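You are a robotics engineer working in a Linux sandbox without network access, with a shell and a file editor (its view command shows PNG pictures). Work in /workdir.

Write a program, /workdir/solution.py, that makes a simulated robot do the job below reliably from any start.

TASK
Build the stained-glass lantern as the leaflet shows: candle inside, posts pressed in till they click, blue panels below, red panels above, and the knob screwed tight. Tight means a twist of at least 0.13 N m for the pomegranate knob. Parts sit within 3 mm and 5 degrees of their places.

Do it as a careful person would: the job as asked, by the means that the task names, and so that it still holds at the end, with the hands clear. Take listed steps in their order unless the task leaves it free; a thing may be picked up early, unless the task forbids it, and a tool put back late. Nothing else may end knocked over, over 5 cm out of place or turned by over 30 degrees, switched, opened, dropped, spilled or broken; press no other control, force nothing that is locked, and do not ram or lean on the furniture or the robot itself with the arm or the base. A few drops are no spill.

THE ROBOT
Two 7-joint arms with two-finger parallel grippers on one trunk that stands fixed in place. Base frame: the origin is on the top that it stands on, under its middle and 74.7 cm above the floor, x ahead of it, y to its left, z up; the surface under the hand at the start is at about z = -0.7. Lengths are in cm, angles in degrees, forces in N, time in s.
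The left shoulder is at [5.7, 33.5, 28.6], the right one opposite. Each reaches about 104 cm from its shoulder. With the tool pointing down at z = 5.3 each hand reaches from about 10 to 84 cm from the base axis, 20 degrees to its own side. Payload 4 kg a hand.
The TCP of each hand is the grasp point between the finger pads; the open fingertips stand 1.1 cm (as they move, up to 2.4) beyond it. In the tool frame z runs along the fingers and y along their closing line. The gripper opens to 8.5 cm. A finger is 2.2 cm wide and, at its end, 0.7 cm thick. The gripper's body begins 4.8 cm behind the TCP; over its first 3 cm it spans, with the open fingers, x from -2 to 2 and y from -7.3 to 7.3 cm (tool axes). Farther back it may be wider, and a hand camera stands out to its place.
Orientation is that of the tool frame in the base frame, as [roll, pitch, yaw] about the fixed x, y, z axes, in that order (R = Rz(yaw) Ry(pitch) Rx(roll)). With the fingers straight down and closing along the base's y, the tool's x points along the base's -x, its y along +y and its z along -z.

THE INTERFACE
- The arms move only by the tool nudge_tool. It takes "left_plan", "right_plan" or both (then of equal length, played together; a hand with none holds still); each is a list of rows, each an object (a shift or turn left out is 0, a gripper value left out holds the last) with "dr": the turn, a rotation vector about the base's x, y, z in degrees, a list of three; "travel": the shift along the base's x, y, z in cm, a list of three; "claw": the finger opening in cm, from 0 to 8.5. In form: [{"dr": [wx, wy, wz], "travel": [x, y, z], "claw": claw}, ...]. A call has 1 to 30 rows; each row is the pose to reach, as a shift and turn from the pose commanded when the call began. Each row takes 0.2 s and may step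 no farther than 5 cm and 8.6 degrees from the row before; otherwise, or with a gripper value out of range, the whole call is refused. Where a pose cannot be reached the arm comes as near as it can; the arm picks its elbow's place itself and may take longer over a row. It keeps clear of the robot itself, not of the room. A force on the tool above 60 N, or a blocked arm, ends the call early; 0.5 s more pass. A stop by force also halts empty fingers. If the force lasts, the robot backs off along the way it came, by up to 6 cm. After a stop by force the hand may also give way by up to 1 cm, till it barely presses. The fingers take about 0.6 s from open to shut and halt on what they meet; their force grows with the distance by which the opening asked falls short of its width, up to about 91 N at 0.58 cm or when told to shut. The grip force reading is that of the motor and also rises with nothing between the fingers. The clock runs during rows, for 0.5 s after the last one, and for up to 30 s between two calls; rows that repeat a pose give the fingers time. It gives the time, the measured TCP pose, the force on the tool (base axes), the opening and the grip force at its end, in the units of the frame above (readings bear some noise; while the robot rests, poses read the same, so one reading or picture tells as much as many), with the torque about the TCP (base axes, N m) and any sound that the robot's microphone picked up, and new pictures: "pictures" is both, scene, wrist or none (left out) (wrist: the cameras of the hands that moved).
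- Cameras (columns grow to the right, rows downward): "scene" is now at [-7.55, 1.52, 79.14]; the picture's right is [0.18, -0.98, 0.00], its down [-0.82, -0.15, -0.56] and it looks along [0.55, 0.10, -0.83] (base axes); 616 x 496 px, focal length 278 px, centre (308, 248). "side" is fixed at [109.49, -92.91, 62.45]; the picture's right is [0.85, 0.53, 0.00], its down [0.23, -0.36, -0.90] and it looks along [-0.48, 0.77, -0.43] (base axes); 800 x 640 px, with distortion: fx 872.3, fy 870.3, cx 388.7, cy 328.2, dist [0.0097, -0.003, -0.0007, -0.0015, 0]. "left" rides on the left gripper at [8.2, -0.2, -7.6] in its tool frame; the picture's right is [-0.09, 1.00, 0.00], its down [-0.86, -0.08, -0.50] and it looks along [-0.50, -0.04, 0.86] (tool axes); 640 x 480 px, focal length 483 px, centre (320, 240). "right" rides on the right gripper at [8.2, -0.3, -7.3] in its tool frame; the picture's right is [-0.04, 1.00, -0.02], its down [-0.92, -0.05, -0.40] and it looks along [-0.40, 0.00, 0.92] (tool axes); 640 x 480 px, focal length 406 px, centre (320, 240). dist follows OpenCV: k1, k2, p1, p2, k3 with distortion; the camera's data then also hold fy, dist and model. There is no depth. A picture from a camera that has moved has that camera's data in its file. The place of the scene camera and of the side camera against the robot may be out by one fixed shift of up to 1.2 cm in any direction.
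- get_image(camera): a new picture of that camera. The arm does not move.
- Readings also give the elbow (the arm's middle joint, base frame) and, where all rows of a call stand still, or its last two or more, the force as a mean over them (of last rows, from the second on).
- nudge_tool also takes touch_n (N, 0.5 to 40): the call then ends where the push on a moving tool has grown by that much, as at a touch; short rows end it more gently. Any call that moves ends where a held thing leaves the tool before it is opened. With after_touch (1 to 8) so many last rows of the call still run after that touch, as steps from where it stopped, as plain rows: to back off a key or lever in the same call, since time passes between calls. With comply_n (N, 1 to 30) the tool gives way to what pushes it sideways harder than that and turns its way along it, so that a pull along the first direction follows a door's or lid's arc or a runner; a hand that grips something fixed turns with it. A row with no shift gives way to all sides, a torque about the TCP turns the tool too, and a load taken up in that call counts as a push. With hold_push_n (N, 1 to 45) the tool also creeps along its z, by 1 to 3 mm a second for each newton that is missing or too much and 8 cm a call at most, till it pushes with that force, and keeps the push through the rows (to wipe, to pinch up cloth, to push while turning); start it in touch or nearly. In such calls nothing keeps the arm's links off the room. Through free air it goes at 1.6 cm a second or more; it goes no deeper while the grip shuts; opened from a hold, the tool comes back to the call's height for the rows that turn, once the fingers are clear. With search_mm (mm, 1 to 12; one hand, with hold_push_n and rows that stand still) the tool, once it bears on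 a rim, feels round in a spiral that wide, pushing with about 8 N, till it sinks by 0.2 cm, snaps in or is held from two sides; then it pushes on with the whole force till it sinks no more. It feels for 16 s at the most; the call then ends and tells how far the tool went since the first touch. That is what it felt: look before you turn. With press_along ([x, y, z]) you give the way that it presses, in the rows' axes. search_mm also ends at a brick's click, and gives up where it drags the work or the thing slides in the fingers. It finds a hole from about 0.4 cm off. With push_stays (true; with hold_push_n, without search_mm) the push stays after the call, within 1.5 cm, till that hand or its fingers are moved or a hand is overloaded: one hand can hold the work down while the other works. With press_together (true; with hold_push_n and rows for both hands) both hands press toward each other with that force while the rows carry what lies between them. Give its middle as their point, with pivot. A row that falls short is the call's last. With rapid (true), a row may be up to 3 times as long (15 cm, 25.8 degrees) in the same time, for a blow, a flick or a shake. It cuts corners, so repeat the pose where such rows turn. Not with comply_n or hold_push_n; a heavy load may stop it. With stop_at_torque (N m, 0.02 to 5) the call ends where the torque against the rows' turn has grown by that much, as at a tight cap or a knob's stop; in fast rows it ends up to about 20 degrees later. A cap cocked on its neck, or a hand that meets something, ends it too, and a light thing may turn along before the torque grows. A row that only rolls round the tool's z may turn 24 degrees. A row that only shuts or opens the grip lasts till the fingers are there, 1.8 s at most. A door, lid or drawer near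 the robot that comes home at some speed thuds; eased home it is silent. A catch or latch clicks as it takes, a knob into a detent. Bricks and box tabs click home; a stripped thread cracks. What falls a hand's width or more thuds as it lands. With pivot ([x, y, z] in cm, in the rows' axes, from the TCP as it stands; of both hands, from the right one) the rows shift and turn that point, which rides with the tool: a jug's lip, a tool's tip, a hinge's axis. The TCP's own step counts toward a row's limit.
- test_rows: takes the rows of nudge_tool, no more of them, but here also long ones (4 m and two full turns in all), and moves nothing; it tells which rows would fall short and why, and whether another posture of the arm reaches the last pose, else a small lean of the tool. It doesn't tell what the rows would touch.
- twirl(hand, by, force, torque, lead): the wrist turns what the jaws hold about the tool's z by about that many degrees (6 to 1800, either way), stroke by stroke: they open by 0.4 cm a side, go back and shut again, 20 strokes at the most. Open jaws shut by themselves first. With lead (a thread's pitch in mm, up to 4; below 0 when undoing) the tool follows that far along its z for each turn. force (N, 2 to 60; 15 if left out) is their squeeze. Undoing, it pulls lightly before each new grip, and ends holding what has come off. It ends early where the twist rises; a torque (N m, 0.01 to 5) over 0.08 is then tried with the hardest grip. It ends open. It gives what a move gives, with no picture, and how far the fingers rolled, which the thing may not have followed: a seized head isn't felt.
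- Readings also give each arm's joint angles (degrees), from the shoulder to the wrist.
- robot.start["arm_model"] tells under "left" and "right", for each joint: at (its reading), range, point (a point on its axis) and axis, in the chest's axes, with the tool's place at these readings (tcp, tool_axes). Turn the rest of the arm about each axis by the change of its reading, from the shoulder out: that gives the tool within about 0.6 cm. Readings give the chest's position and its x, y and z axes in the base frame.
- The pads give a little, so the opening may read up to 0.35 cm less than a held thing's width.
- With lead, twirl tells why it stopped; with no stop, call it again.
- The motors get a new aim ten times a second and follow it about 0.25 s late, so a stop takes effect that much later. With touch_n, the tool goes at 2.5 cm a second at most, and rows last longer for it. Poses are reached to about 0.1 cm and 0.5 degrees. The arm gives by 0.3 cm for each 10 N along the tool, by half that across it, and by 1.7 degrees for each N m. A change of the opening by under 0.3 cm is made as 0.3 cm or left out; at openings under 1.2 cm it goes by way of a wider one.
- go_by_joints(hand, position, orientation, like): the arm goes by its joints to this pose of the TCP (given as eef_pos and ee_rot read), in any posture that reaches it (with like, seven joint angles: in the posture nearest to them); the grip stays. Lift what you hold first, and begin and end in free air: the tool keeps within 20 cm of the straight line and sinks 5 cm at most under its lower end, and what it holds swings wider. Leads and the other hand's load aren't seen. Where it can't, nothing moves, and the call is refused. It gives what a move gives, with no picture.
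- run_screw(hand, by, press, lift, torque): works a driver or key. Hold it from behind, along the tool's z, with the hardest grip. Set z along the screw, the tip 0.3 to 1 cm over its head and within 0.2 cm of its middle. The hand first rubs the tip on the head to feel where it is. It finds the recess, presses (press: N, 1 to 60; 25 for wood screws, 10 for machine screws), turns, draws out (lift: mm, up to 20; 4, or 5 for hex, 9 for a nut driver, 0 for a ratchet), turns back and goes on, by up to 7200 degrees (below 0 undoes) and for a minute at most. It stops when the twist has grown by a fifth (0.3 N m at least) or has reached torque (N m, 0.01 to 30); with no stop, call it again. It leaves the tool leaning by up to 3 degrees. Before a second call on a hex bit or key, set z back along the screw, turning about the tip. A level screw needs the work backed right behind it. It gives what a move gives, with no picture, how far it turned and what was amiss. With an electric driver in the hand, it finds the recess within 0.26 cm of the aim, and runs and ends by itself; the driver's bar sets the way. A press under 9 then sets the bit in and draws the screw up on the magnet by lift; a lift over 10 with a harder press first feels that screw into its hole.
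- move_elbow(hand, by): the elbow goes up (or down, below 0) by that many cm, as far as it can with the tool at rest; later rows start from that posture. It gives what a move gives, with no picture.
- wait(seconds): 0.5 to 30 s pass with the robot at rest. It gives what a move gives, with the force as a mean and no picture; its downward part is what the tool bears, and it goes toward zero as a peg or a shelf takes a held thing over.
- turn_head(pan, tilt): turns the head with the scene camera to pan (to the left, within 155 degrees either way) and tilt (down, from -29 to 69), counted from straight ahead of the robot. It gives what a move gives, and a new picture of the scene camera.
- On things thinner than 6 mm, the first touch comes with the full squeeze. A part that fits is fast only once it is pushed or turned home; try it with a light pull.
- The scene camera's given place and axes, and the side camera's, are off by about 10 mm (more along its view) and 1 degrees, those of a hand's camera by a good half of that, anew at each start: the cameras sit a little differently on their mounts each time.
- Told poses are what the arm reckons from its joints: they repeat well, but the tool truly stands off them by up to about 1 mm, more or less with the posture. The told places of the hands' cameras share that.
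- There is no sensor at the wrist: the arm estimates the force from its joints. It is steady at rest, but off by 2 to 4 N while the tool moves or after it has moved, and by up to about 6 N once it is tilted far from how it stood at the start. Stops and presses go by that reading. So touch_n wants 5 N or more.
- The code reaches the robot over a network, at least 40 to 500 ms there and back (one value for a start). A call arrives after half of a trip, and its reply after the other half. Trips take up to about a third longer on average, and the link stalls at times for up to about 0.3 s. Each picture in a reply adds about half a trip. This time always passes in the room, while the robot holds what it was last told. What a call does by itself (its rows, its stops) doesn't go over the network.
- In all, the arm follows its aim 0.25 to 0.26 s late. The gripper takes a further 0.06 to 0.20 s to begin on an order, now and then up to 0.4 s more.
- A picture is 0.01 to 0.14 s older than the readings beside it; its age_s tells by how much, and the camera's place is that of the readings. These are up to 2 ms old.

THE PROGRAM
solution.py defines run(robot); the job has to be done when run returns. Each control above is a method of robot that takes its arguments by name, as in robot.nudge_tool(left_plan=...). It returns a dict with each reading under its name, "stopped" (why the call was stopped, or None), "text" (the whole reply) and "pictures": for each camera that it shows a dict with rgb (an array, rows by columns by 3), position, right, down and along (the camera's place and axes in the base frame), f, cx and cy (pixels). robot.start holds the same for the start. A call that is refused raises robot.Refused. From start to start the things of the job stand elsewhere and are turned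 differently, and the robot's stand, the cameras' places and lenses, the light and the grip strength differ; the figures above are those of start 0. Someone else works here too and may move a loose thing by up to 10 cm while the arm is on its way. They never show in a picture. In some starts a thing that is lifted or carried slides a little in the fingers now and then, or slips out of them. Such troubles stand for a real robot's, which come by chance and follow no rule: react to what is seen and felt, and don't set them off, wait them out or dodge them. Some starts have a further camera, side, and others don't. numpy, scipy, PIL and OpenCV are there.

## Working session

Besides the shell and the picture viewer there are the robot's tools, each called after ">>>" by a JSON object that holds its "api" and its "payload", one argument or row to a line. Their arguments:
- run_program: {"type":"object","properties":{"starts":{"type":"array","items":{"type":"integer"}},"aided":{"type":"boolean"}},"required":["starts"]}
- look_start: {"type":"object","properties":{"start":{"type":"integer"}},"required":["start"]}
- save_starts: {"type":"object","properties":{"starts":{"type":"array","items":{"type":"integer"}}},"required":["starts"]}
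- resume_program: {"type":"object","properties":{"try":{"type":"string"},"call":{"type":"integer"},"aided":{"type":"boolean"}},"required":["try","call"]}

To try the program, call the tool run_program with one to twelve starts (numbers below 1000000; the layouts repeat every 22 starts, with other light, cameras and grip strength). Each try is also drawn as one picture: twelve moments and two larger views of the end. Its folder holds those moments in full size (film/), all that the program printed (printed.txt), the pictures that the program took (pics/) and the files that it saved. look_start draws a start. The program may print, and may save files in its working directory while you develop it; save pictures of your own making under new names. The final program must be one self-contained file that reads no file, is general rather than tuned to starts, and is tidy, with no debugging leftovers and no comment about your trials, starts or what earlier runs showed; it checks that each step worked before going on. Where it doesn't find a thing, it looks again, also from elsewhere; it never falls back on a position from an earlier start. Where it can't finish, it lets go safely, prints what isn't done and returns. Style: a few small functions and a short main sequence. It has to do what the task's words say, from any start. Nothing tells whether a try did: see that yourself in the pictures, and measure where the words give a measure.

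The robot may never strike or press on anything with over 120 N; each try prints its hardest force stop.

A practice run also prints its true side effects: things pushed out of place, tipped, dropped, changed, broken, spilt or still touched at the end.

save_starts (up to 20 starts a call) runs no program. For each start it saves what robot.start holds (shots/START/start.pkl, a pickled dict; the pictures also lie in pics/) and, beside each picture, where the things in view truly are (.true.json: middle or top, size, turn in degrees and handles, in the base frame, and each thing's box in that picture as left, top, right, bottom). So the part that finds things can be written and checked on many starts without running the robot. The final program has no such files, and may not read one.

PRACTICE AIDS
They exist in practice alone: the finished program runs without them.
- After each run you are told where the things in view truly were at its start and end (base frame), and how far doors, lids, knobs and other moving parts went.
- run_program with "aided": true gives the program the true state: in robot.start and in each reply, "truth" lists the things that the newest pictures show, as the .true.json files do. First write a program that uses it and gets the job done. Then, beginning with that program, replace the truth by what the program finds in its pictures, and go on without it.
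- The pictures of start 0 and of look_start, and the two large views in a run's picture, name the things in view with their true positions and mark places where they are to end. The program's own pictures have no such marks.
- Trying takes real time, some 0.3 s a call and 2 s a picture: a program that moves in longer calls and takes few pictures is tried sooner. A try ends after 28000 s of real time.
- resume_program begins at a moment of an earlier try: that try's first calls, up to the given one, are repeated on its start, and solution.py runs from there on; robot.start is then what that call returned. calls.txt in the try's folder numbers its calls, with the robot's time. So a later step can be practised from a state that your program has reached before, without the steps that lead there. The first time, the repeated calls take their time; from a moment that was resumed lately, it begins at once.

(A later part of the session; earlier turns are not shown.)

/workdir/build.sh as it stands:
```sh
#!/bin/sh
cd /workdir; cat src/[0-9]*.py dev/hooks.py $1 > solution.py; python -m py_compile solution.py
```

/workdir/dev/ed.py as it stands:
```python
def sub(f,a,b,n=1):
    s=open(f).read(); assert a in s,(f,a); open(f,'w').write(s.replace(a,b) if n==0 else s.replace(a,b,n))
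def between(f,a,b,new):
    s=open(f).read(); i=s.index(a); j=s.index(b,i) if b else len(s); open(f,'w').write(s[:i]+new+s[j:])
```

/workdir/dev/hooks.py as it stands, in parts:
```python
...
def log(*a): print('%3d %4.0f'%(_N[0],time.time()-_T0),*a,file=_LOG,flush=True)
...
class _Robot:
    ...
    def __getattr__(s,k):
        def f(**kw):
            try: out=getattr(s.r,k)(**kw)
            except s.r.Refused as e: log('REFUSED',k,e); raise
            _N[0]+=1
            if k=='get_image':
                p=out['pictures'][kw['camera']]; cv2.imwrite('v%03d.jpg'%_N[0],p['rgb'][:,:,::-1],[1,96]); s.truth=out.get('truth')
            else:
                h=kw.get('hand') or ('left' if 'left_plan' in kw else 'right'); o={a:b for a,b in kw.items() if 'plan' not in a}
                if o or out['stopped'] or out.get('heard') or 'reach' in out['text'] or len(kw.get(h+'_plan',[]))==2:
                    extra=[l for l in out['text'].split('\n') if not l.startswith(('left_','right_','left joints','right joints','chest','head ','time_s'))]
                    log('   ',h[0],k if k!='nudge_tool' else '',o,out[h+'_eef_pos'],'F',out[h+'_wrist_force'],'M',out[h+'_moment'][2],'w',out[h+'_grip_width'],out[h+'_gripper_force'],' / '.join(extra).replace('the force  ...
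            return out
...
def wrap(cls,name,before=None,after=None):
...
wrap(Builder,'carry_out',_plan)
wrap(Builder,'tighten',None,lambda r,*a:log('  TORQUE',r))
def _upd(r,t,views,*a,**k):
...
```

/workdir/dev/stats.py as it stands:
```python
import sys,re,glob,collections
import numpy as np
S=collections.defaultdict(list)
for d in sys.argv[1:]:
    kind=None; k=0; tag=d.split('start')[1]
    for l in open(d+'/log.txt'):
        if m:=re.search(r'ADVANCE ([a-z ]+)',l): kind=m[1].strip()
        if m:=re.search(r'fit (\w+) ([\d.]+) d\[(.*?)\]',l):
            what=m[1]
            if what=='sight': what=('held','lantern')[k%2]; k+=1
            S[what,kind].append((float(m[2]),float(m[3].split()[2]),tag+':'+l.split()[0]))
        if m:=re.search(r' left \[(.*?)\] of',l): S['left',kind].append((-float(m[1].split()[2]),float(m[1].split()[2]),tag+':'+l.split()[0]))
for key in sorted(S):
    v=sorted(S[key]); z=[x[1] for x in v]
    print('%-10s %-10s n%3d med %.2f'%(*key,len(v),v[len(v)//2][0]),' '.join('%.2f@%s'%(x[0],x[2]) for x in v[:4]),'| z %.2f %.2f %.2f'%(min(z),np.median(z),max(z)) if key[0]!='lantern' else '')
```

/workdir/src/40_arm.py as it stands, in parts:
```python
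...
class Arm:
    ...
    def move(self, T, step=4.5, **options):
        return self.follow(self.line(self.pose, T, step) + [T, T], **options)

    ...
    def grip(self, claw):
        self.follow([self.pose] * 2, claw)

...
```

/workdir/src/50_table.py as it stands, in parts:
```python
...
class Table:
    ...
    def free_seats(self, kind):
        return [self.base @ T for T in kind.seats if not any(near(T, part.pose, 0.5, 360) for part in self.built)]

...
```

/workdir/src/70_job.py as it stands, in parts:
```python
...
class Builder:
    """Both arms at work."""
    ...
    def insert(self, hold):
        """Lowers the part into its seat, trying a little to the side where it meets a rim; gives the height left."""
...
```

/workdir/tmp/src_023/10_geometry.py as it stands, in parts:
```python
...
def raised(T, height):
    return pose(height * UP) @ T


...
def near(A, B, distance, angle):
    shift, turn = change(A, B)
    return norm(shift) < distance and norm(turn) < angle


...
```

>>> {"api": "run_program", "payload": {
  "starts": [46,47,53,54,63,65],
  "aided": true
}}

```text
start 46: the program ran to its end; ended at 1494 s after 564 calls; force stops 0; side effects: none; picture: runs/024_start46/film.png
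truly, at the start (base frame, cm): lantern base middle [53.4, 2.0, 1.4], turned -73.0 degrees; lantern candle middle [35.1, 21.0, 3.2], turned 172.0 degrees; blue lattice panel middle [57.1, -32.3, 4.0], turned -87.0 degrees; red lattice panel middle [56.9, -18.4, 4.0], turned 79.0 degrees; cross rail middle [40.3, -38.3, 1.3], turned 104.0 degrees; blue lattice panel middle [65.6, -29.7, 4.0], turned 83.0 degrees; red lattice panel middle [61.9, -18.0, 4.0], turned -106.0 degrees; cross rail middle [40.2, -33.2, 1.3], turned 118.0 degrees; blue lattice panel middle [46.7, -18.1, 4.0], turned -86.0 degrees; red lattice panel middle [50.9, -18.3, 4.0], turned 96.0 degrees; cross rail middle [34.6, -21.5, 0.9], turned 48.0 degrees; blue lattice panel middle [54.5, -29.9, 4.0], turned 88.0 degrees; red lattice panel middle [46.2, -29.2, 4.0], turned -95.0 degrees; cross rail middle [22.8, -32.4, 0.5], turned 175.0 degrees; top frame middle [56.0, 24.6, 1.3], turned -164.0 degrees; lantern roof middle [55.9, 39.7, 3.8], turned 79.0 degrees
truly, at the end (base frame, cm): lantern base middle [53.5, 2.1, 1.4], turned -74.0 degrees; lantern candle middle [53.5, 2.0, 3.7], turned 168.0 degrees; blue lattice panel middle [48.8, 0.7, 6.1], turned -74.0 degrees; red lattice panel middle [48.8, 0.8, 13.8], turned 106.0 degrees; cross rail middle [54.9, -2.6, 10.0], turned -164.0 degrees; blue lattice panel middle [52.2, 6.8, 6.1], turned 16.0 degrees; red lattice panel middle [52.2, 6.8, 13.9], turned -164.0 degrees; cross rail middle [52.2, 6.8, 10.0], turned -164.0 degrees; blue lattice panel middle [54.9, -2.7, 6.1], turned -164.0 degrees; red lattice panel middle [54.9, -2.6, 13.9], turned 16.0 degrees; cross rail middle [48.8, 0.8, 10.0], turned 106.0 degrees; blue lattice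 panel middle [58.3, 3.4, 6.1], turned 106.0 degrees; red lattice panel middle [58.3, 3.4, 13.9], turned -74.0 degrees; cross rail middle [58.3, 3.4, 10.0], turned 106.0 degrees; top frame middle [53.5, 2.1, 17.9], turned 105.0 degrees; lantern roof middle [53.5, 2.1, 20.8], turned 14.0 degrees
The lantern is built.
calls 564 wall 1918

start 47: the program ran to its end; ended at 1319 s after 537 calls; force stops 0; side effects: none; picture: runs/024_start47/film.png
truly, at the start (base frame, cm): lantern base middle [47.7, -7.0, 1.4], turned 89.0 degrees; lantern candle middle [29.0, 29.7, 2.5], turned 176.0 degrees; blue lattice panel middle [42.2, -38.8, 4.2], turned -94.0 degrees; red lattice panel middle [60.6, -40.4, 4.2], turned -91.0 degrees; cross rail middle [38.7, -27.4, 1.3], turned -138.0 degrees; blue lattice panel middle [53.7, -28.0, 4.2], turned -88.0 degrees; red lattice panel middle [48.2, -25.7, 4.2], turned -104.0 degrees; cross rail middle [31.9, -31.0, 1.2], turned 147.0 degrees; blue lattice panel middle [53.2, -40.7, 4.2], turned -79.0 degrees; red lattice panel middle [48.2, -40.6, 4.2], turned 89.0 degrees; cross rail middle [30.0, -42.3, 0.6], turned 71.0 degrees; blue lattice panel middle [44.5, -26.6, 4.2], turned -91.0 degrees; red lattice panel middle [62.2, -25.1, 4.2], turned -93.0 degrees; cross rail middle [37.9, -44.4, 1.3], turned 146.0 degrees; top frame middle [59.6, 16.7, 1.4], turned -81.0 degrees; lantern roof middle [61.1, 33.8, 3.9], turned 136.0 degrees
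truly, at the end (base frame, cm): lantern base middle [47.5, -6.9, 1.4], turned 88.0 degrees; lantern candle middle [47.5, -6.9, 3.9], turned 132.0 degrees; blue lattice panel middle [47.6, -1.8, 6.4], turned 178.0 degrees; red lattice panel middle [47.3, -12.0, 14.4], turned -2.0 degrees; cross rail middle [47.7, -1.8, 10.4], turned 178.0 degrees; blue lattice panel middle [47.3, -12.0, 6.4], turned 178.0 degrees; red lattice panel middle [42.4, -6.8, 14.4], turned -92.0 degrees; cross rail middle [47.4, -12.0, 10.4], turned 178.0 degrees; blue lattice panel middle [52.6, -7.0, 6.4], turned 88.0 degrees; red lattice panel middle [47.7, -1.8, 14.4], turned 178.0 degrees; cross rail middle [42.4, -6.7, 10.4], turned 88.0 degrees; blue lattice panel middle [42.4, -6.8, 6.4], turned -92.0 degrees; red lattice panel middle [52.6, -7.1, 14.4], turned -92.0 degrees; cross rail middle [52.6, -7.0, 10.4], turned -92.0 degrees; top frame middle [47.5, -6.9, 18.6], turned -93.0 degrees; lantern roof middle [47.5, -6.9, 21.6], turned 87.0 degrees
The lantern is built.
calls 537 wall 1800

start 53: the program ran to its end; ended at 1379 s after 579 calls; force stops 0; side effects: none; picture: runs/024_start53/film.png
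truly, at the start (base frame, cm): lantern base middle [61.9, 1.4, 0.6], turned -6.0 degrees; lantern candle middle [38.6, 19.9, 2.5], turned -85.0 degrees; blue lattice panel middle [61.5, -31.9, 3.3], turned -91.0 degrees; red lattice panel middle [65.5, -30.3, 3.3], turned -92.0 degrees; cross rail middle [36.4, -31.9, -0.3], turned 93.0 degrees; blue lattice panel middle [48.5, -17.8, 3.3], turned 76.0 degrees; red lattice panel middle [67.1, -18.7, 3.3], turned -91.0 degrees; cross rail middle [41.9, -30.1, 0.5], turned 128.0 degrees; blue lattice panel middle [56.1, -31.8, 3.3], turned 89.0 degrees; red lattice panel middle [54.7, -18.5, 3.3], turned 88.0 degrees; cross rail middle [37.7, -20.9, 0.3], turned 132.0 degrees; blue lattice panel middle [48.5, -32.4, 3.3], turned 96.0 degrees; red lattice panel middle [61.7, -18.6, 3.3], turned -91.0 degrees; cross rail middle [38.4, -40.2, -0.3], turned -7.0 degrees; top frame middle [60.5, 22.2, 0.6], turned 97.0 degrees; lantern roof middle [65.5, 35.9, 3.1], turned 99.0 degrees
truly, at the end (base frame, cm): lantern base middle [44.1, 1.9, 0.6], turned -17.0 degrees; lantern candle middle [44.1, 1.9, 3.0], turned -75.0 degrees; blue lattice panel middle [42.7, -3.0, 5.5], turned 163.0 degrees; red lattice panel middle [48.9, 0.5, 13.4], turned -107.0 degrees; cross rail middle [42.7, -2.9, 9.5], turned -16.0 degrees; blue lattice panel middle [39.2, 3.3, 5.5], turned 73.0 degrees; red lattice panel middle [45.6, 6.8, 13.4], turned 163.0 degrees; cross rail middle [45.6, 6.8, 9.5], turned 164.0 degrees; blue lattice panel middle [45.5, 6.7, 5.5], turned -17.0 degrees; red lattice panel middle [39.2, 3.3, 13.4], turned 73.0 degrees; cross rail middle [39.2, 3.4, 9.5], turned 73.0 degrees; blue lattice panel middle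 [48.9, 0.5, 5.5], turned 73.0 degrees; red lattice panel middle [42.7, -2.9, 13.4], turned 164.0 degrees; cross rail middle [48.9, 0.4, 9.5], turned 73.0 degrees; top frame middle [44.1, 1.9, 17.6], turned 73.0 degrees; lantern roof middle [44.1, 1.9, 20.6], turned 72.0 degrees
The lantern is built.
calls 579 wall 1826

start 54: the program ran to its end; ended at 2777 s after 1217 calls; force stops 0; side effects: none; picture: runs/024_start54/film.png
truly, at the start (base frame, cm): lantern base middle [50.5, 2.2, 1.1], turned 57.0 degrees; lantern candle middle [42.3, 40.8, 2.8], turned -75.0 degrees; blue lattice panel middle [70.9, -22.0, 3.7], turned -96.0 degrees; red lattice panel middle [68.7, -33.8, 3.7], turned -97.0 degrees; cross rail middle [53.6, -14.8, 1.0], turned 93.0 degrees; blue lattice panel middle [54.9, -31.5, 3.7], turned 79.0 degrees; red lattice panel middle [61.4, -18.0, 3.7], turned -110.0 degrees; cross rail middle [40.5, -17.2, 0.2], turned 95.0 degrees; blue lattice panel middle [58.5, -32.8, 3.7], turned 79.0 degrees; red lattice panel middle [57.4, -19.0, 3.7], turned -101.0 degrees; cross rail middle [39.3, -45.0, 0.2], turned 84.0 degrees; blue lattice panel middle [65.1, -33.5, 3.7], turned -101.0 degrees; red lattice panel middle [67.6, -21.1, 3.7], turned 79.0 degrees; cross rail middle [32.6, -33.1, 0.2], turned -21.0 degrees; top frame middle [64.5, 25.1, 1.0], turned 138.0 degrees; lantern roof middle [64.6, 44.2, 3.2], turned -50.0 degrees
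truly, at the end (base frame, cm): lantern base middle [50.3, 2.3, 1.1], turned 57.0 degrees; lantern candle middle [50.3, 2.3, 3.4], turned -167.0 degrees; blue lattice panel middle [54.3, -0.2, 5.7], turned -123.0 degrees; red lattice panel middle [52.8, 6.4, 13.4], turned 147.0 degrees; cross rail middle [47.6, -1.7, 9.5], turned 147.0 degrees; blue lattice panel middle [53.0, 6.4, 5.7], turned -33.0 degrees; red lattice panel middle [46.2, 5.0, 13.4], turned -123.0 degrees; cross rail middle [54.4, -0.2, 9.5], turned 58.0 degrees; blue lattice panel middle [47.6, -1.7, 5.7], turned -33.0 degrees; red lattice panel middle [47.6, -1.7, 13.4], turned 147.0 degrees; cross rail middle [46.2, 5.0, 9.5], turned -123.0 degrees; blue lattice panel middle [46.2, 5.0, 5.7], turned -123.0 degrees; red lattice panel middle [54.3, -0.3, 13.4], turned 58.0 degrees; cross rail middle [52.9, 6.4, 9.5], turned -33.0 degrees; top frame middle [50.3, 2.3, 17.3], turned 147.0 degrees; lantern roof middle [64.6, 44.2, 3.2], turned -50.0 degrees
Looking again: the hand missed the rail
Looking again: the knob did not come tight
Looking again: no knob is found where a hand can take it
Looking again: no knob is found where a hand can take it
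Looking again: no knob is found where a hand can take it
Looking again: no knob is found where a hand can take it
Looking again: no knob is found where a hand can take it
Looking again: no knob is found where a hand can take it
Looking again: no knob is found where a hand can take it
Looking again: no knob is found where a hand can take it
Looking again: no knob is found where a hand can take it
Not done: knob
calls 1217 wall 3569

start 63: the program ran to its end; ended at 1486 s after 628 calls; force stops 0; side effects: none; picture: runs/024_start63/film.png
truly, at the start (base frame, cm): lantern base middle [49.5, -14.3, 0.5], turned 74.0 degrees; lantern candle middle [48.3, 6.9, 2.3], turned -36.0 degrees; blue lattice panel middle [64.7, -51.4, 3.2], turned -92.0 degrees; red lattice panel middle [66.6, -38.9, 3.2], turned -97.0 degrees; cross rail middle [40.1, -33.7, 0.4], turned 100.0 degrees; blue lattice panel middle [53.9, -51.0, 3.2], turned 88.0 degrees; red lattice panel middle [61.5, -50.6, 3.2], turned -107.0 degrees; cross rail middle [41.0, -57.6, 0.4], turned -179.0 degrees; blue lattice panel middle [46.7, -52.2, 3.2], turned 96.0 degrees; red lattice panel middle [47.6, -37.7, 3.2], turned -90.0 degrees; cross rail middle [25.6, -48.8, -0.4], turned -44.0 degrees; blue lattice panel middle [59.8, -38.0, 3.2], turned 87.0 degrees; red lattice panel middle [52.0, -38.4, 3.2], turned 89.0 degrees; cross rail middle [38.1, -42.6, 0.4], turned 169.0 degrees; top frame middle [65.4, 1.3, 0.4], turned 32.0 degrees; lantern roof middle [63.7, 25.4, 2.9], turned 73.0 degrees
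truly, at the end (base frame, cm): lantern base middle [49.2, -14.2, 0.5], turned 63.0 degrees; lantern candle middle [49.3, -14.2, 2.9], turned -58.0 degrees; blue lattice panel middle [51.5, -9.7, 5.3], turned -27.0 degrees; red lattice panel middle [51.5, -9.7, 13.3], turned 153.0 degrees; cross rail middle [53.7, -16.6, 9.3], turned -117.0 degrees; blue lattice panel middle [53.7, -16.6, 5.3], turned -117.0 degrees; red lattice panel middle [44.7, -12.0, 13.3], turned -118.0 degrees; cross rail middle [44.7, -11.9, 9.3], turned -117.0 degrees; blue lattice panel middle [46.9, -18.7, 5.3], turned 153.0 degrees; red lattice panel middle [47.0, -18.7, 13.3], turned -28.0 degrees; cross rail middle [47.0, -18.7, 9.3], turned -27.0 degrees; blue lattice panel middle [44.8, -11.9, 5.3], turned 63.0 degrees; red lattice panel middle [53.7, -16.5, 13.3], turned 62.0 degrees; cross rail middle [51.6, -9.7, 9.3], turned 153.0 degrees; top frame middle [49.2, -14.2, 17.4], turned -28.0 degrees; lantern roof middle [49.2, -14.2, 20.4], turned 61.0 degrees
Looking again: the hand missed the candle
The lantern is built.
calls 628 wall 2017

start 65: the program ran to its end; ended at 2733 s after 1263 calls; force stops 0; side effects: lantern knob was dropped, not set down; picture: runs/024_start65/film.png
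truly, at the start (base frame, cm): lantern base middle [48.4, -7.3, 0.8], turned 30.0 degrees; lantern candle middle [38.8, 10.6, 1.8], turned 171.0 degrees; blue lattice panel middle [47.0, -43.8, 3.4], turned -92.0 degrees; red lattice panel middle [65.1, -45.5, 3.4], turned -95.0 degrees; cross rail middle [40.9, -33.2, 0.7], turned 128.0 degrees; blue lattice panel middle [58.7, -46.0, 3.4], turned -95.0 degrees; red lattice panel middle [57.5, -33.6, 3.4], turned -76.0 degrees; cross rail middle [39.7, -41.1, 0.7], turned -87.0 degrees; blue lattice panel middle [53.2, -33.2, 3.4], turned -91.0 degrees; red lattice panel middle [55.0, -46.0, 3.4], turned -92.0 degrees; cross rail middle [32.8, -31.9, 0.0], turned -95.0 degrees; blue lattice panel middle [49.4, -32.5, 3.4], turned -95.0 degrees; red lattice panel middle [65.0, -33.8, 3.4], turned -95.0 degrees; cross rail middle [19.5, -41.1, 0.0], turned 84.0 degrees; top frame middle [68.2, 11.6, 0.8], turned 63.0 degrees; lantern roof middle [73.4, 28.3, 3.2], turned -95.0 degrees
truly, at the end (base frame, cm): lantern base middle [48.4, -7.2, 0.8], turned 30.0 degrees; lantern candle middle [48.5, -7.2, 3.1], turned 153.0 degrees; blue lattice panel middle [52.6, -4.8, 5.5], turned 120.0 degrees; red lattice panel middle [46.0, -3.0, 13.1], turned 30.0 degrees; cross rail middle [46.0, -3.0, 9.3], turned -150.0 degrees; blue lattice panel middle [50.9, -11.4, 5.5], turned 30.0 degrees; red lattice panel middle [51.0, -11.3, 13.1], turned 30.0 degrees; cross rail middle [52.6, -4.7, 9.3], turned 120.0 degrees; blue lattice panel middle [44.3, -9.5, 5.5], turned -60.0 degrees; red lattice panel middle [44.3, -9.6, 13.1], turned 120.0 degrees; cross rail middle [50.9, -11.3, 9.3], turned -149.0 degrees; blue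 lattice panel middle [46.0, -3.0, 5.5], turned -150.0 degrees; red lattice panel middle [52.6, -4.7, 13.1], turned -60.0 degrees; cross rail middle [44.3, -9.6, 9.3], turned -60.0 degrees; top frame middle [48.5, -7.2, 17.0], turned 30.0 degrees; lantern roof middle [73.4, 28.3, 3.2], turned -95.0 degrees
Looking again: a part slipped from the left hand
Looking again: the knob did not come tight
Looking again: no knob is found where a hand can take it
Looking again: no knob is found where a hand can take it
Looking again: no knob is found where a hand can take it
Looking again: no knob is found where a hand can take it
Looking again: no knob is found where a hand can take it
Looking again: no knob is found where a hand can take it
Looking again: no knob is found where a hand can take it
Looking again: no knob is found where a hand can take it
Looking again: no knob is found where a hand can take it
Not done: knob
calls 1263 wall 3462
```

```bash
cd /workdir; for s in 54 65; do echo == $s; grep -E "stock|ADVANCE (frame|roof|knob)|review|TROUBLE|plan .*(roof|knob)" runs/024_start$s/log.txt | sed -E 's/review \[[0-9, ]+\]/review/' | cut -c1-260 | head -16; done
```

```text
== 54
 72  295 stock 21 5 base [50.45 2.25 -0.37] y57.4 t0.0 size 0.987
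324  875   TROUBLE in carry_out the hand missed the rail
324  875   TROUBLE in advance the hand missed the rail
365  994   review missing {} base [50.22 2.35 -0.37] y57.5 t0.0 [('rail', '[29.88 -45.66 0.19] y88.0 t0.0')]
539 1431 ADVANCE frame [-21   2  11  88   0  91  42] [ 36  41  -6  57   4  82 -74]
561 1477 ADVANCE knob [28 33 -8 67  4 80 -3] [-18   1  14  88   0  90  42]
565 1484   plan left knob SEAT grasp [0.00 0.00 2.62] y180.0 t0.0 open 4.6 from [45.59 34.30 0.34] y179.3 t0.0 to [50.30 2.44 22.06] y147.5 t0.0
579 1530   TROUBLE in carry_out the knob did not come tight
579 1530   TROUBLE in advance the knob did not come tight
620 1629   review missing {'knob': 1} base [50.33 2.40 -0.37] y57.4 t0.0 []
648 1720   review missing {'knob': 1} base [50.29 2.38 -0.37] y57.3 t0.0 []
648 1720 ADVANCE knob [ 9  1 41 89  0 90 42] [ 41   5 -30  93  23  72 -72]
648 1720   TROUBLE in advance no knob is found where a hand can take it
690 1847   review missing {'knob': 1} base [50.32 2.39 -0.37] y57.4 t0.0 []
719 1942   review missing {'knob': 1} base [50.29 2.38 -0.37] y57.4 t0.0 []
719 1942 ADVANCE knob [ 9  1 42 89 -1 90 43] [ 40  -1 -31  98  20  72 -71]
== 65
 75  290 stock 21 5 base [48.46 -7.33 -0.50] y30.3 t0.0 size 0.985
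508 1266 ADVANCE frame [-17   1  15  88   0  91  42] [ 25  13  -8 102   2  64  86]
520 1288   TROUBLE in carry_out a part slipped from the left hand
520 1288   TROUBLE in advance a part slipped from the left hand
561 1356   review missing {} base [48.51 -7.20 -0.50] y30.5 t0.0 [('frame', '[67.75 9.85 0.21] y61.1 t0.0')]
561 1356 ADVANCE frame [  6 -20 -54 107   9  69 -58] [-9  1 24 88 -1 90 43]
586 1414 ADVANCE knob [ 37  42 -10  53   7  86  14] [-9  1 24 88 -1 90 43]
591 1428   plan right knob SEAT grasp [0.00 0.00 2.62] y180.0 t0.0 open 4.6 from [38.06 24.14 -0.50] y-121.2 t0.0 to [48.50 -7.17 21.90] y-149.5 t0.0
605 1479   TROUBLE in carry_out the knob did not come tight
605 1479   TROUBLE in advance the knob did not come tight
646 1574   review missing {'knob': 1} base [48.49 -7.19 -0.50] y30.3 t0.0 []
674 1666   review missing {'knob': 1} base [48.49 -7.20 -0.50] y30.3 t0.0 []
674 1666 ADVANCE knob [ 45   5 -30  96  32  73 -78] [12  1 45 89 -1 91 43]
674 1666   TROUBLE in advance no knob is found where a hand can take it
716 1784   review missing {'knob': 1} base [48.50 -7.19 -0.50] y30.3 t0.0 []
745 1880   review missing {'knob': 1} base [48.49 -7.19 -0.50] y30.3 t0.0 []
```

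```bash
cd /workdir && python - <<'E'
import sys; sys.path.insert(0,'dev')
from ed import *
sub('src/50_table.py','''        return [self.base @ T for T in kind.seats if not any(near(T, part.pose, 0.5, 360) for part in self.built)]''','''        filled = [part.pose for part in self.built if part.kind is kind]
        return [self.base @ T for T in kind.seats if not any(near(T, P, 1, 360) for P in filled)]''')
E
for s in 46 47 53 63; do echo == $s; sed -n '/ADVANCE knob/,$p' runs/024_start$s/log.txt | grep -E "left \[" | tail -1;  sed -n '/ADVANCE knob/,$p' runs/024_start$s/log.txt | grep -c twirl; sed -n '/twist at the wrist/,$p' runs/024_start$s/log.txt | sed -E "s/\{'hand[^}]*\}//" | cut -c1-150 ; done; python dev/stats.py runs/024*
```

```text
== 46
533 1483    left [-0.02 -0.05  0.67] of 2.0
7
552 1884     r twirl  [53.53, 2.0, 25.34] F [1.3, 0.9, -2.3] M 0.0 w 3.95 0.1 fingers rolled: 144.0 / strokes: 3 / stopped: the twist at the wrist ros
555 1891     r  {} [53.54, 2.04, 25.34] F [0.0, 0.6, -2.5] M -0.02 w 2.73 50.1 
557 1905     r  {} [53.53, 2.07, 25.33] F [0.2, -0.1, -2.0] M -0.04 w 4.05 0.0 
557 1905   TORQUE True
558 1906     r  {} [53.54, 2.07, 25.33] F [-0.5, 0.0, -2.0] M -0.03 w 4.65 0.1 
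563 1914   fit check_seat 0.54 d[-0.02 -0.02  0.14] r[0.2 0.  0. ] 
564 1918 PRINT The lantern is built.
564 1918 PRINT calls 564 wall 1918
== 47
512 1400    left [-0.01 -0.04  0.57] of 2.1
5
525 1769     r twirl  [47.51, -7.03, 26.23] F [-0.5, -1.6, 0.4] M -0.19 w 4.12 0.0 fingers rolled: 324.0 / strokes: 4 / stopped: the twist at the wris
528 1776     r  {} [47.58, -6.89, 26.34] F [-0.7, -1.5, 0.8] M 0.12 w 2.81 47.9 
530 1789     r  {} [47.57, -6.9, 26.34] F [-0.7, -0.2, 0.7] M 0.06 w 4.03 0.1 
530 1789   TORQUE True
531 1790     r  {} [47.58, -6.9, 26.34] F [-0.7, -0.2, 0.6] M 0.06 w 4.75 0.1 
536 1797   fit check_seat 0.49 d[-0.01  0.01  0.19] r[-0.2 -0.1  0. ] 
537 1800 PRINT The lantern is built.
537 1800 PRINT calls 537 wall 1800
== 53
548 1411    left [-0.01 -0.03  0.68] of 2.0
6
564 1780     l twirl  [44.15, 2.11, 25.25] F [-0.5, -1.0, -0.9] M -0.1 w 4.05 0.1 fingers rolled: 322.0 / strokes: 4 / stopped: the twist at the wrist
567 1786     l  {} [44.22, 1.85, 25.35] F [-1.4, 0.6, 0.0] M -0.13 w 2.75 74.1 
569 1798     l  {} [44.19, 1.87, 25.26] F [-1.6, 1.6, 0.3] M -0.03 w 4.0 0.0 
570 1801     l  {} [44.19, 1.88, 25.27] F [-1.5, 1.6, 0.6] M -0.02 w 2.75 73.7 
572 1816     l  {} [44.19, 1.85, 25.29] F [-1.9, 0.7, 1.1] M 0.01 w 4.0 0.1 
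572 1816   TORQUE True
573 1817     l  {} [44.19, 1.85, 25.29] F [-1.8, 0.8, 1.1] M 0.02 w 4.8 0.1 
578 1823   fit check_seat 0.57 d[0.02 0.01 0.11] r[0.1 0.1 0. ] 
579 1826 PRINT The lantern is built.
579 1826 PRINT calls 579 wall 1826
== 63
600 1550    left [0.09 0.02 0.71] of 2.0
6
616 1986     r twirl  [48.98, -14.19, 25.07] F [-1.0, 0.1, -0.7] M -0.13 w 4.0 0.1 fingers rolled: 325.0 / strokes: 4 / stopped: the twist at the wris
619 1993     r  {} [49.17, -14.19, 25.07] F [-0.2, 1.3, 0.5] M 0.22 w 2.75 71.2 
621 2007     r  {} [49.19, -14.21, 25.09] F [-1.8, -0.8, -0.2] M 0.3 w 4.03 0.1 
621 2007   TORQUE True
622 2008     r  {} [49.19, -14.21, 25.09] F [-1.8, -0.8, -0.3] M 0.29 w 4.72 0.1 
627 2014   fit check_seat 0.54 d[0.01 0.02 0.06] r[-0.1  0.2 -0. ] 
628 2017 PRINT The lantern is built.
628 2017 PRINT calls 628 wall 2017
check_seat blue panel n 24 med 0.69 0.54@47:258 0.60@63:348 0.62@47:236 0.64@53:292 | z -0.12 -0.01 0.08
check_seat candle     n  6 med 0.80 0.66@63:153 0.72@65:103 0.79@54:100 0.80@47:99 | z -0.11 -0.07 -0.02
check_seat frame      n  6 med 0.78 0.75@65:586 0.75@54:561 0.77@63:563 0.78@53:500 | z 0.01 0.04 0.09
check_seat knob       n  4 med 0.54 0.49@47:536 0.54@63:627 0.54@46:563 0.57@53:578 | z 0.06 0.12 0.19
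check_seat post       n 24 med 0.77 0.73@54:122 0.73@63:177 0.75@65:147 0.76@53:154 | z -0.02 0.03 0.14
check_seat rail       n 24 med 0.69 0.57@65:355 0.62@53:342 0.64@63:434 0.65@53:321 | z -0.11 -0.01 0.04
check_seat red panel  n 24 med 0.70 0.58@46:440 0.63@47:452 0.64@47:388 0.65@46:398 | z -0.08 0.00 0.10
check_seat roof       n  4 med 0.67 0.64@63:584 0.65@46:505 0.67@53:521 0.76@47:495 | z 0.02 0.08 0.15
held       blue panel n 28 med 0.69 0.49@47:249 0.50@63:339 0.50@54:261 0.54@54:283 | z 0.00 0.25 1.00
held       candle     n  6 med 0.78 0.49@47:90 0.59@63:142 0.62@65:92 0.78@46:89 | z -0.01 0.03 0.41
held       frame      n  6 med 0.75 0.69@47:466 0.71@65:578 0.72@46:476 0.75@54:553 | z 0.19 0.26 0.27
held       knob       n  6 med 0.54 0.45@63:598 0.52@65:600 0.54@46:531 0.54@54:574 | z 0.22 0.24 0.30
held       post       n 30 med 0.73 0.48@54:179 0.48@54:135 0.60@63:166 0.62@53:167 | z -0.00 0.06 0.96
held       rail       n 25 med 0.64 0.49@47:336 0.50@65:382 0.51@54:435 0.57@47:293 | z 0.02 0.26 0.45
held       red panel  n 30 med 0.65 0.33@47:423 0.43@47:401 0.53@54:457 0.56@54:486 | z 0.00 0.25 0.75
held       roof       n  4 med 0.74 0.71@53:513 0.73@47:487 0.74@46:497 0.75@63:576 | z 0.21 0.22 0.27
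inspect    base       n  1 med 0.82 0.82@53:80 | z -0.07 -0.07 -0.07
inspect    blue panel n 24 med 0.81 0.74@54:230 0.76@65:224 0.77@65:270 0.78@47:240 | z -0.11 0.01 0.06
inspect    candle     n  7 med 0.53 0.39@63:79 0.51@46:80 0.52@47:81 0.53@65:83 | z -0.04 0.00 0.02
inspect    frame      n  7 med 0.85 0.80@65:513 0.81@63:546 0.82@65:569 0.85@53:483 | z -0.04 -0.02 0.01
inspect    knob       n  8 med 0.62 0.42@63:589 0.56@65:591 0.57@47:500 0.62@53:537 | z -0.03 -0.01 0.01
inspect    post       n 24 med 0.79 0.67@63:157 0.68@63:181 0.71@54:148 0.74@65:129 | z 0.01 0.10 0.15
inspect    rail       n 27 med 0.81 0.70@47:327 0.74@53:347 0.74@54:369 0.74@46:357 | z -0.15 -0.02 0.10
inspect    red panel  n 24 med 0.80 0.75@63:480 0.77@63:524 0.77@63:459 0.77@47:392 | z -0.13 0.00 0.09
inspect    roof       n  4 med 0.76 0.73@63:567 0.74@46:488 0.76@53:504 0.79@47:478 | z -0.01 0.04 0.07
lantern    blue panel n 28 med 0.73 0.65@47:271 0.66@53:283 0.67@47:227 0.67@47:249 
lantern    candle     n  6 med 0.71 0.59@53:101 0.63@65:92 0.70@46:89 0.71@54:89 
lantern    frame      n  6 med 0.62 0.57@63:555 0.59@65:578 0.62@46:476 0.62@47:466 
lantern    knob       n  6 med 0.62 0.57@63:598 0.60@54:574 0.62@46:531 0.62@65:600 
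lantern    post       n 30 med 0.74 0.64@65:116 0.64@65:160 0.70@46:153 0.70@47:112 
lantern    rail       n 25 med 0.64 0.54@53:378 0.57@53:305 0.58@47:358 0.58@53:312 
lantern    red panel  n 30 med 0.64 0.55@47:444 0.59@47:401 0.59@53:463 0.59@53:470 
lantern    roof       n  4 med 0.66 0.63@53:513 0.64@46:497 0.66@63:576 0.79@47:487 
left       base       n  1 med -0.00 -0.00@53:86 | z 0.00 0.00 0.00
left       blue panel n 28 med -0.03 -14.84@63:312 -14.83@63:298 -14.83@63:305 -14.40@46:229 | z -0.74 0.04 14.84
left       candle     n  6 med -0.24 -1.15@47:92 -1.01@63:144 -0.31@65:94 -0.24@54:91 | z 0.07 0.28 1.15
left       frame      n  6 med -0.06 -0.11@54:555 -0.07@63:557 -0.06@53:494 -0.06@65:580 | z 0.00 0.06 0.11
left       knob       n  8 med 0.00 -0.71@63:600 -0.68@53:548 -0.67@46:533 -0.57@47:512 | z -0.80 0.28 0.71
left       post       n 30 med -0.20 -1.52@53:169 -1.44@46:177 -1.41@63:245 -1.40@54:188 | z 0.08 0.20 1.52
left       rail       n 27 med -0.01 -4.81@53:307 -0.22@54:308 -0.21@54:437 -0.20@54:402 | z -0.04 0.01 4.81
left       red panel  n 30 med -0.24 -6.86@53:465 -6.84@65:420 -6.82@54:481 -6.82@65:406 | z -0.27 0.24 6.86
left       roof       n  4 med -0.05 -0.08@63:578 -0.06@53:515 -0.05@47:489 -0.03@46:499 | z 0.03 0.06 0.08
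```

```bash
cd /workdir && awk '$1>=286 && $1<=326' runs/024_start63/log.txt | grep -v "true in hand" | cut -c1-190; awk '$1>=294 && $1<=298' runs/024_start63/log.txt | grep "true in"; echo; awk '$1>=300 && $1<=316' runs/024_start53/log.txt | cut -c1-190
```

```text
287  842   fit inspect 0.79 d[-0.05 -0.03 -0.11] r[ 0.1 -0.  -0.3] [0.79 0.79 0.78]
287  842   plan right blue panel SEAT grasp [0.00 0.00 4.52] y180.0 t0.0 open 2.5 from [64.61 -51.33 3.19] y87.7 t0.0 to [50.47 -9.34 5.32] y164.4 t0.0
289  848     r  {'touch_n': 7} [64.64, -51.33, 7.63] F [-0.7, -0.4, -0.6] M 0.18 w 2.48 0.1 
290  849     r  {} [64.65, -51.33, 7.65] F [-0.5, -0.5, -0.2] M 0.18 w 0.48 67.9 
296  861   fit sight 0.60 d[ 0.   -0.    0.25] r[ 0. -0. -0.] [0.58 0.57 0.55]
296  861   fit sight 0.71 d[-0.    0.01 -0.  ] r[ 0.  0. -0.] [0.71 0.71 0.71]
298  867     r  {'touch_n': 6} [50.42, -9.34, 24.61] F [-1.6, 0.4, 1.4] M -0.11 w 0.48 67.7 stopped in row 8: touch
298  867    left [-0.04  0.   14.83] of 15.4
303  874   fit sight 0.61 d[-0.   -0.    0.25] r[ 0.  0. -0.] [0.61 0.57 0.55]
303  874   fit sight 0.73 d[ 0.01  0.01 -0.  ] r[0. 0. 0.] [0.73 0.73 0.73]
305  878     r  {'touch_n': 6} [50.41, -9.33, 24.61] F [-0.8, 0.1, 1.2] M 0.15 w 0.48 67.3 stopped in row 8: touch
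305  878    left [-0.05 -0.01 14.83] of 15.4
310  885   fit sight 0.57 d[-0.   -0.    0.25] r[ 0. -0. -0.] [0.56 0.56 0.53]
310  885   fit sight 0.72 d[ 0.01 -0.03 -0.  ] r[0. 0. 0.] [0.72 0.72 0.72]
312  890     r  {'touch_n': 6} [50.31, -9.32, 24.62] F [-0.5, 0.3, 0.8] M 0.17 w 0.48 68.2 stopped in row 8: touch
312  890    left [-0.06 -0.03 14.84] of 15.4
317  897   fit sight 0.57 d[-0.   -0.    0.25] r[ 0. -0. -0.] [0.57 0.54 0.54]
317  897   fit sight 0.71 d[-0.  0. -0.] r[ 0.  0. -0.] [0.71 0.71 0.71]
319  910     r  {'touch_n': 6} [50.47, -9.38, 14.57] F [1.1, 4.5, 0.3] M 0.17 w 0.48 67.5 
320  916     r  {'touch_n': 6} [50.46, -9.37, 9.81] F [0.5, 1.6, 1.0] M -0.08 w 0.48 67.4 stopped in row 15: touch
320  916    left [0.   0.07 0.03] of 15.4
321  918     r  {} [50.43, -9.48, 9.83] F [0.5, 0.8, 0.4] M -0.07 w 2.48 0.1 
326  925   fit check_seat 0.70 d[-0.    0.03 -0.08] r[ 0.2 -0.3  0.2] 
326  925 ADVANCE blue panel [-18   2  13  88   0  91  42] [ 25  40 -15  73  11  68 -56]
294  858      true in hand [-0.09 -0.02  0.01] tilt 0
296  861      true in hand [-0.12  0.01 -0.08] tilt 0

303  821      true in hand [ 0.04 -0.07 -0.09] tilt 0
305  824      true in hand [ 0.05 -0.07 -0.06] tilt 0
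305  825   fit sight 0.66 d[0.02 0.   0.26] r[-0. -0.  0.] [0.4  0.39 0.31]
305  825   fit sight 0.57 d[ 0.02 -0.01 -0.  ] r[-0.   0.  -0.2] [0.57 0.57 0.57]
307  833     r  {'touch_n': 6} [44.25, 6.97, 16.46] F [-0.8, 1.1, 0.3] M -0.02 w 1.15 73.6 stopped in row 18: touch
307  833    left [0.05 0.   4.81] of 8.7
310  839      true in hand [ 0.03 -0.05 -0.01] tilt 0
312  841      true in hand [ 0.09 -0.07 -0.05] tilt 0
312  841   fit sight 0.67 d[0.04 0.   0.25] r[-0. -0.  0.] [0.41 0.38 0.31]
312  841   fit sight 0.58 d[ 0.01 -0.02 -0.  ] r[-0.  -0.  -0.1] [0.58 0.58 0.58]
314  855     r  {'touch_n': 6} [44.22, 7.02, 11.65] F [-2.2, -1.2, 7.2] M -0.13 w 1.15 73.6 
315  858     r  {'touch_n': 6} [44.23, 7.01, 11.66] F [-1.0, -1.0, 3.2] M -0.09 w 1.15 73.6 stopped in row 2: touch
315  858    left [-0.    0.04  0.01] of 8.7
316  860     r  {} [44.23, 7.02, 11.66] F [-1.2, -0.6, 2.5] M -0.08 w 3.2 0.1 
```

```bash
cd /workdir && for f in runs/0[12]*/log.txt; do grep -B2 "left the tool" $f | cut -c1-220 | sed "s|^|${f:5:11} |"; done; cat tmp/r.py
```

```text
011_start24 195  522     r  {} [54.45, -29.55, 7.97] F [0.8, 0.0, 1.7] w 0.48 50.7 
011_start24 198  526   plan right grasp [0.00 0.00 3.97] y180.0 t0.0 open 1.3 from [54.46 -29.54 4.05] y-90.6 t0.0 to [58.14 3.62 6.14] y-72.5 t0.0
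011_start24 199  528     r  {} [54.42, -29.55, 25.74] F [0.3, 0.0, 0.9] w 0.0 43.2 stopped in row 4: the held thing left the tool; the commanded pose is now the measured one
012_start32 263  850     r  {'touch_n': 7} [62.52, -20.12, 7.58] F [0.7, 1.6, 0.4] w 2.45 0.0 
012_start32 264  852     r  {} [62.53, -20.11, 7.6] F [0.6, 1.5, 0.8] w 0.48 69.6 
012_start32 265  855     r  {} [62.53, -20.13, 10.08] F [3.2, 0.6, -3.0] w 0.0 58.2 stopped in row 5: the held thing left the tool; the commanded pose is now the measured one
016_start24 237  493     r  {'touch_n': 7} [46.64, -17.96, 8.09] F [-0.5, -0.3, 0.6] w 2.48 0.1 
016_start24 238  495     r  {} [46.64, -17.96, 8.09] F [-0.3, -0.3, 0.6] w 0.48 50.7 
016_start24 239  496     r  {} [46.65, -17.94, 10.63] F [0.0, -0.5, 0.0] w 0.0 42.7 stopped in row 5: the held thing left the tool; the commanded pose is now the measured one
018_start24 454 1106     r  {'touch_n': 7} [48.43, -27.9, 3.64] F [1.9, 0.6, 1.3] w 8.53 0.1 
018_start24 455 1108     r  {} [48.45, -27.9, 3.68] F [1.8, 0.4, 1.4] w 6.59 53.9 
018_start24 457 1114     r  {} [35.55, -37.59, 9.51] F [2.6, 0.9, 0.4] w 0.0 28.4 heard: thud / stopped in row 17: the held thing left the tool; the commanded pose is now the measured one
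018_start24 --
018_start24 478 1182   plan right red panel RELAY grasp [-1.50 1.53 0.00] y180.0 t90.0 open 8.5 from [34.12 -38.08 0.80] y167.8 t88.7 to [30.00 -40.00 0.31] y120.0 t90.0
018_start24 480 1188     r  {'touch_n': 7} [35.5, -38.34, 2.47] F [0.8, 0.0, 0.9] w 8.53 0.1 
018_start24 481 1190     r  {} [35.82, -38.29, 3.47] F [-1.3, 1.0, 8.9] w 2.04 1.8 stopped in row 2: the held thing left the tool; the commanded pose is now the measured one
019_start36  29   67     r  {} [44.88, -5.41, 2.01] F [-1.6, 0.5, 16.5] w 0.0 32.7 
019_start36  29   67   gripped tip -0.38
019_start36  30   68     r  {} [44.84, -5.63, 3.13] F [-0.5, 0.4, 0.0] w 0.0 34.4 stopped in row 4: the held thing left the tool; the commanded pose is now the measured one
019_start36 --
019_start36  62  132     r  {} [46.12, -5.55, 1.13] F [-1.8, 0.6, 2.1] w 7.13 0.0 
019_start36  63  133     r  {} [46.12, -5.56, 1.12] F [-1.7, 0.6, 2.0] w 6.73 0.0 
019_start36  64  134     r  {} [46.13, -5.48, 1.38] F [-1.5, 0.7, 1.4] w 6.45 0.3 stopped in row 2: the held thing left the tool; the commanded pose is now the measured one
019_start36  65  136     r  {} [46.37, -5.39, 2.04] F [-1.3, -0.6, 10.6] w 0.0 32.6 
019_start36  65  136   gripped tip -0.35
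019_start36  66  138     r  {} [46.15, -5.51, 3.39] F [-0.9, -0.7, -2.8] w 0.0 30.9 stopped in row 4: the held thing left the tool; the commanded pose is now the measured one
020_start30 267  625     r  {'touch_n': 7} [52.57, -26.53, 7.91] F [-1.2, 1.6, 0.8] w 2.47 0.0 
020_start30 268  627     r  {} [52.57, -26.53, 7.92] F [-1.0, 1.7, 1.1] w 0.48 29.0 
020_start30 270  631     r  {} [52.61, -26.53, 24.08] F [0.5, -0.2, 1.0] w 0.0 25.4 stopped in row 4: the held thing left the tool; the commanded pose is now the measured one
023_start49 196  520     r  {'touch_n': 7} [50.54, -41.59, 8.9] F [0.4, 0.6, 0.5] w 2.57 0.1 
023_start49 197  521     r  {} [50.55, -41.59, 8.92] F [0.5, 0.6, 0.8] w 0.49 37.7 
023_start49 198  522     r  {} [50.6, -41.57, 11.43] F [0.3, 0.1, -2.9] w 0.0 33.3 stopped in row 5: the held thing left the tool; the commanded pose is now the measured one
023_start49 --
023_start49 533 1260     r  {'touch_n': 7} [55.74, -29.85, 8.37] F [-0.3, -0.4, -0.3] w 2.48 0.1 
023_start49 534 1261     r  {} [55.73, -29.84, 8.38] F [-0.6, 0.0, -0.1] w 0.49 38.4 
023_start49 535 1263     r  {} [55.69, -29.83, 10.92] F [-1.0, 0.5, -0.9] w 0.0 32.9 stopped in row 5: the held thing left the tool; the commanded pose is now the measured one
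024_start65 515 1281     l  {'touch_n': 7} [65.96, 7.24, 2.74] F [-1.1, 0.7, 0.7] M 0.13 w 4.28 0.1 
024_start65 516 1282     l  {} [65.96, 7.24, 2.77] F [-1.1, 0.7, 0.5] M 0.14 w 2.3 37.4 
024_start65 518 1286     l  {} [65.94, 7.27, 21.35] F [-0.6, -0.1, -0.7] M 0.06 w 0.0 26.6 stopped in row 6: the held thing left the tool; the commanded pose is now the measured one
RESUME='/workdir/runs/020_start23/s519.pkl'
```

```bash
cd /workdir && cat > tmp/drop.py <<'E'
_pick=Builder.pick; _COUNT={}
DROPS={('candle',1),('post',1),('post',4),('rail',2),('roof',1),('knob',1)}
def _p(b,part,hold):
    _pick(b,part,hold); n=part.kind.name; _COUNT[n]=_COUNT.get(n,0)+1
    if (n,_COUNT[n]) in DROPS:
        a=hold.arm; log('  DROPPING',n); h,a.held=a.held,None
        a.move(raised(a.pose,1.5),.5,claw=a.width+.6); a.move(raised(a.pose,6),3); a.held=h; a.grip(0)
Builder.pick=_p
E
python - <<'E'
import sys; sys.path.insert(0,'dev')
from ed import *
sub('dev/hooks.py',"or len(kw.get(h+'_plan',[]))==2:","or len(kw.get(h+'_plan',[]))==2 or _LOUD:")
sub('dev/hooks.py',"_N=[0]","_N=[0]; _LOUD=[]")
sub('dev/hooks.py',"wrap(Builder,'tighten',None,lambda r,*a:log('  TORQUE',r))","wrap(Builder,'tighten',lambda *a:_LOUD.append(1),lambda r,*a:(log('  TORQUE',r),_LOUD.clear()))")
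E
./build.sh tmp/drop.py
```

```text
(no output)
```

>>> {"api": "run_program", "payload": {
  "starts": [48,51],
  "aided": true
}}

```text
start 48: the program ran to its end; ended at 2447 s after 1112 calls; force stops 0; side effects: none; picture: runs/025_start48/film.png
truly, at the start (base frame, cm): lantern base middle [53.7, -14.6, 0.8], turned 47.0 degrees; lantern candle middle [40.7, 18.6, 2.5], turned 139.0 degrees; blue lattice panel middle [46.3, -46.8, 3.4], turned 74.0 degrees; red lattice panel middle [54.5, -49.2, 3.4], turned -99.0 degrees; cross rail middle [18.9, -38.1, -0.1], turned -142.0 degrees; blue lattice panel middle [53.0, -35.7, 3.4], turned -97.0 degrees; red lattice panel middle [49.7, -46.7, 3.4], turned -121.0 degrees; cross rail middle [19.3, -51.7, -0.1], turned -73.0 degrees; blue lattice panel middle [49.7, -34.7, 3.4], turned -106.0 degrees; red lattice panel middle [58.0, -36.9, 3.4], turned 73.0 degrees; cross rail middle [38.8, -32.4, 0.7], turned 92.0 degrees; blue lattice panel middle [44.7, -33.3, 3.4], turned -106.0 degrees; red lattice panel middle [42.6, -45.3, 3.4], turned -104.0 degrees; cross rail middle [35.1, -55.5, -0.1], turned -14.0 degrees; top frame middle [59.9, 10.1, 0.7], turned 77.0 degrees; lantern roof middle [58.8, 27.2, 3.1], turned 50.0 degrees
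truly, at the end (base frame, cm): lantern base middle [54.2, -14.6, 0.8], turned 16.0 degrees; lantern candle middle [54.2, -14.6, 3.1], turned 4.0 degrees; blue lattice panel middle [52.8, -9.9, 5.4], turned 17.0 degrees; red lattice panel middle [55.6, -19.1, 13.0], turned 17.0 degrees; cross rail middle [49.6, -15.9, 9.2], turned 107.0 degrees; blue lattice panel middle [49.6, -15.9, 5.4], turned 107.0 degrees; red lattice panel middle [49.6, -16.0, 13.0], turned 107.0 degrees; cross rail middle [55.6, -19.2, 9.2], turned 17.0 degrees; blue lattice panel middle [55.6, -19.2, 5.4], turned -163.0 degrees; red lattice panel middle [58.8, -13.1, 13.0], turned -73.0 degrees; cross rail middle [58.8, -13.2, 9.2], turned -73.0 degrees; blue lattice panel middle [58.8, -13.1, 5.4], turned 107.0 degrees; red lattice panel middle [52.8, -9.9, 13.0], turned -163.0 degrees; cross rail middle [52.9, -9.9, 9.2], turned 17.0 degrees; top frame middle [54.2, -14.6, 16.9], turned -74.0 degrees; lantern roof middle [54.2, -14.6, 19.8], turned 15.0 degrees
Looking again: a part slipped from the right hand
Looking again: the candle is not where it was
Looking again: a part slipped from the left hand
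Looking again: a part slipped from the left hand
Looking again: the post would not go in
Looking again: a part slipped from the right hand
Looking again: a part slipped from the left hand
Looking again: a part slipped from the right hand
The lantern is built.
calls 1112 wall 2938

start 51: the program ran to its end; ended at 2119 s after 898 calls; force stops 0; side effects: none; picture: runs/025_start51/film.png
truly, at the start (base frame, cm): lantern base middle [45.4, 3.5, 0.9], turned 64.0 degrees; lantern candle middle [34.5, 45.7, 2.7], turned 33.0 degrees; blue lattice panel middle [58.0, -15.6, 3.5], turned -83.0 degrees; red lattice panel middle [49.2, -16.1, 3.5], turned -82.0 degrees; cross rail middle [34.1, -15.1, 0.1], turned -102.0 degrees; blue lattice panel middle [53.1, -17.5, 3.5], turned -88.0 degrees; red lattice panel middle [66.0, -14.3, 3.5], turned 100.0 degrees; cross rail middle [34.2, -31.4, 0.1], turned 69.0 degrees; blue lattice panel middle [59.2, -27.3, 3.5], turned 88.0 degrees; red lattice panel middle [56.0, -28.0, 3.5], turned -82.0 degrees; cross rail middle [41.1, -15.5, 0.8], turned -77.0 degrees; blue lattice panel middle [66.3, -26.6, 3.5], turned -83.0 degrees; red lattice panel middle [48.9, -29.6, 3.5], turned -75.0 degrees; cross rail middle [42.2, -27.7, 0.8], turned -89.0 degrees; top frame middle [58.7, 29.3, 0.8], turned -19.0 degrees; lantern roof middle [58.9, 46.2, 3.3], turned -80.0 degrees
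truly, at the end (base frame, cm): lantern base middle [45.3, 3.7, 0.9], turned 51.0 degrees; lantern candle middle [45.3, 3.7, 3.2], turned -82.0 degrees; blue lattice panel middle [41.5, 6.8, 5.5], turned -129.0 degrees; red lattice panel middle [49.1, 0.7, 13.2], turned -129.0 degrees; cross rail middle [41.5, 6.8, 9.4], turned -129.0 degrees; blue lattice panel middle [49.1, 0.7, 5.5], turned -129.0 degrees; red lattice panel middle [48.3, 7.5, 13.2], turned -39.0 degrees; cross rail middle [49.1, 0.7, 9.4], turned 51.0 degrees; blue lattice panel middle [42.2, 0.0, 5.5], turned -39.0 degrees; red lattice panel middle [42.3, -0.1, 13.2], turned 141.0 degrees; cross rail middle [48.3, 7.5, 9.4], turned 141.0 degrees; blue lattice panel middle [48.3, 7.5, 5.5], turned 141.0 degrees; red lattice panel middle [41.5, 6.7, 13.2], turned 51.0 degrees; cross rail middle [42.3, -0.1, 9.4], turned 141.0 degrees; top frame middle [45.3, 3.7, 17.1], turned -40.0 degrees; lantern roof middle [45.3, 3.7, 20.0], turned -130.0 degrees
Looking again: a part slipped from the left hand
Looking again: a part slipped from the left hand
Looking again: a part slipped from the left hand
Looking again: a part slipped from the right hand
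Looking again: a part slipped from the left hand
Looking again: a part slipped from the left hand
The lantern is built.
calls 898 wall 2572
```

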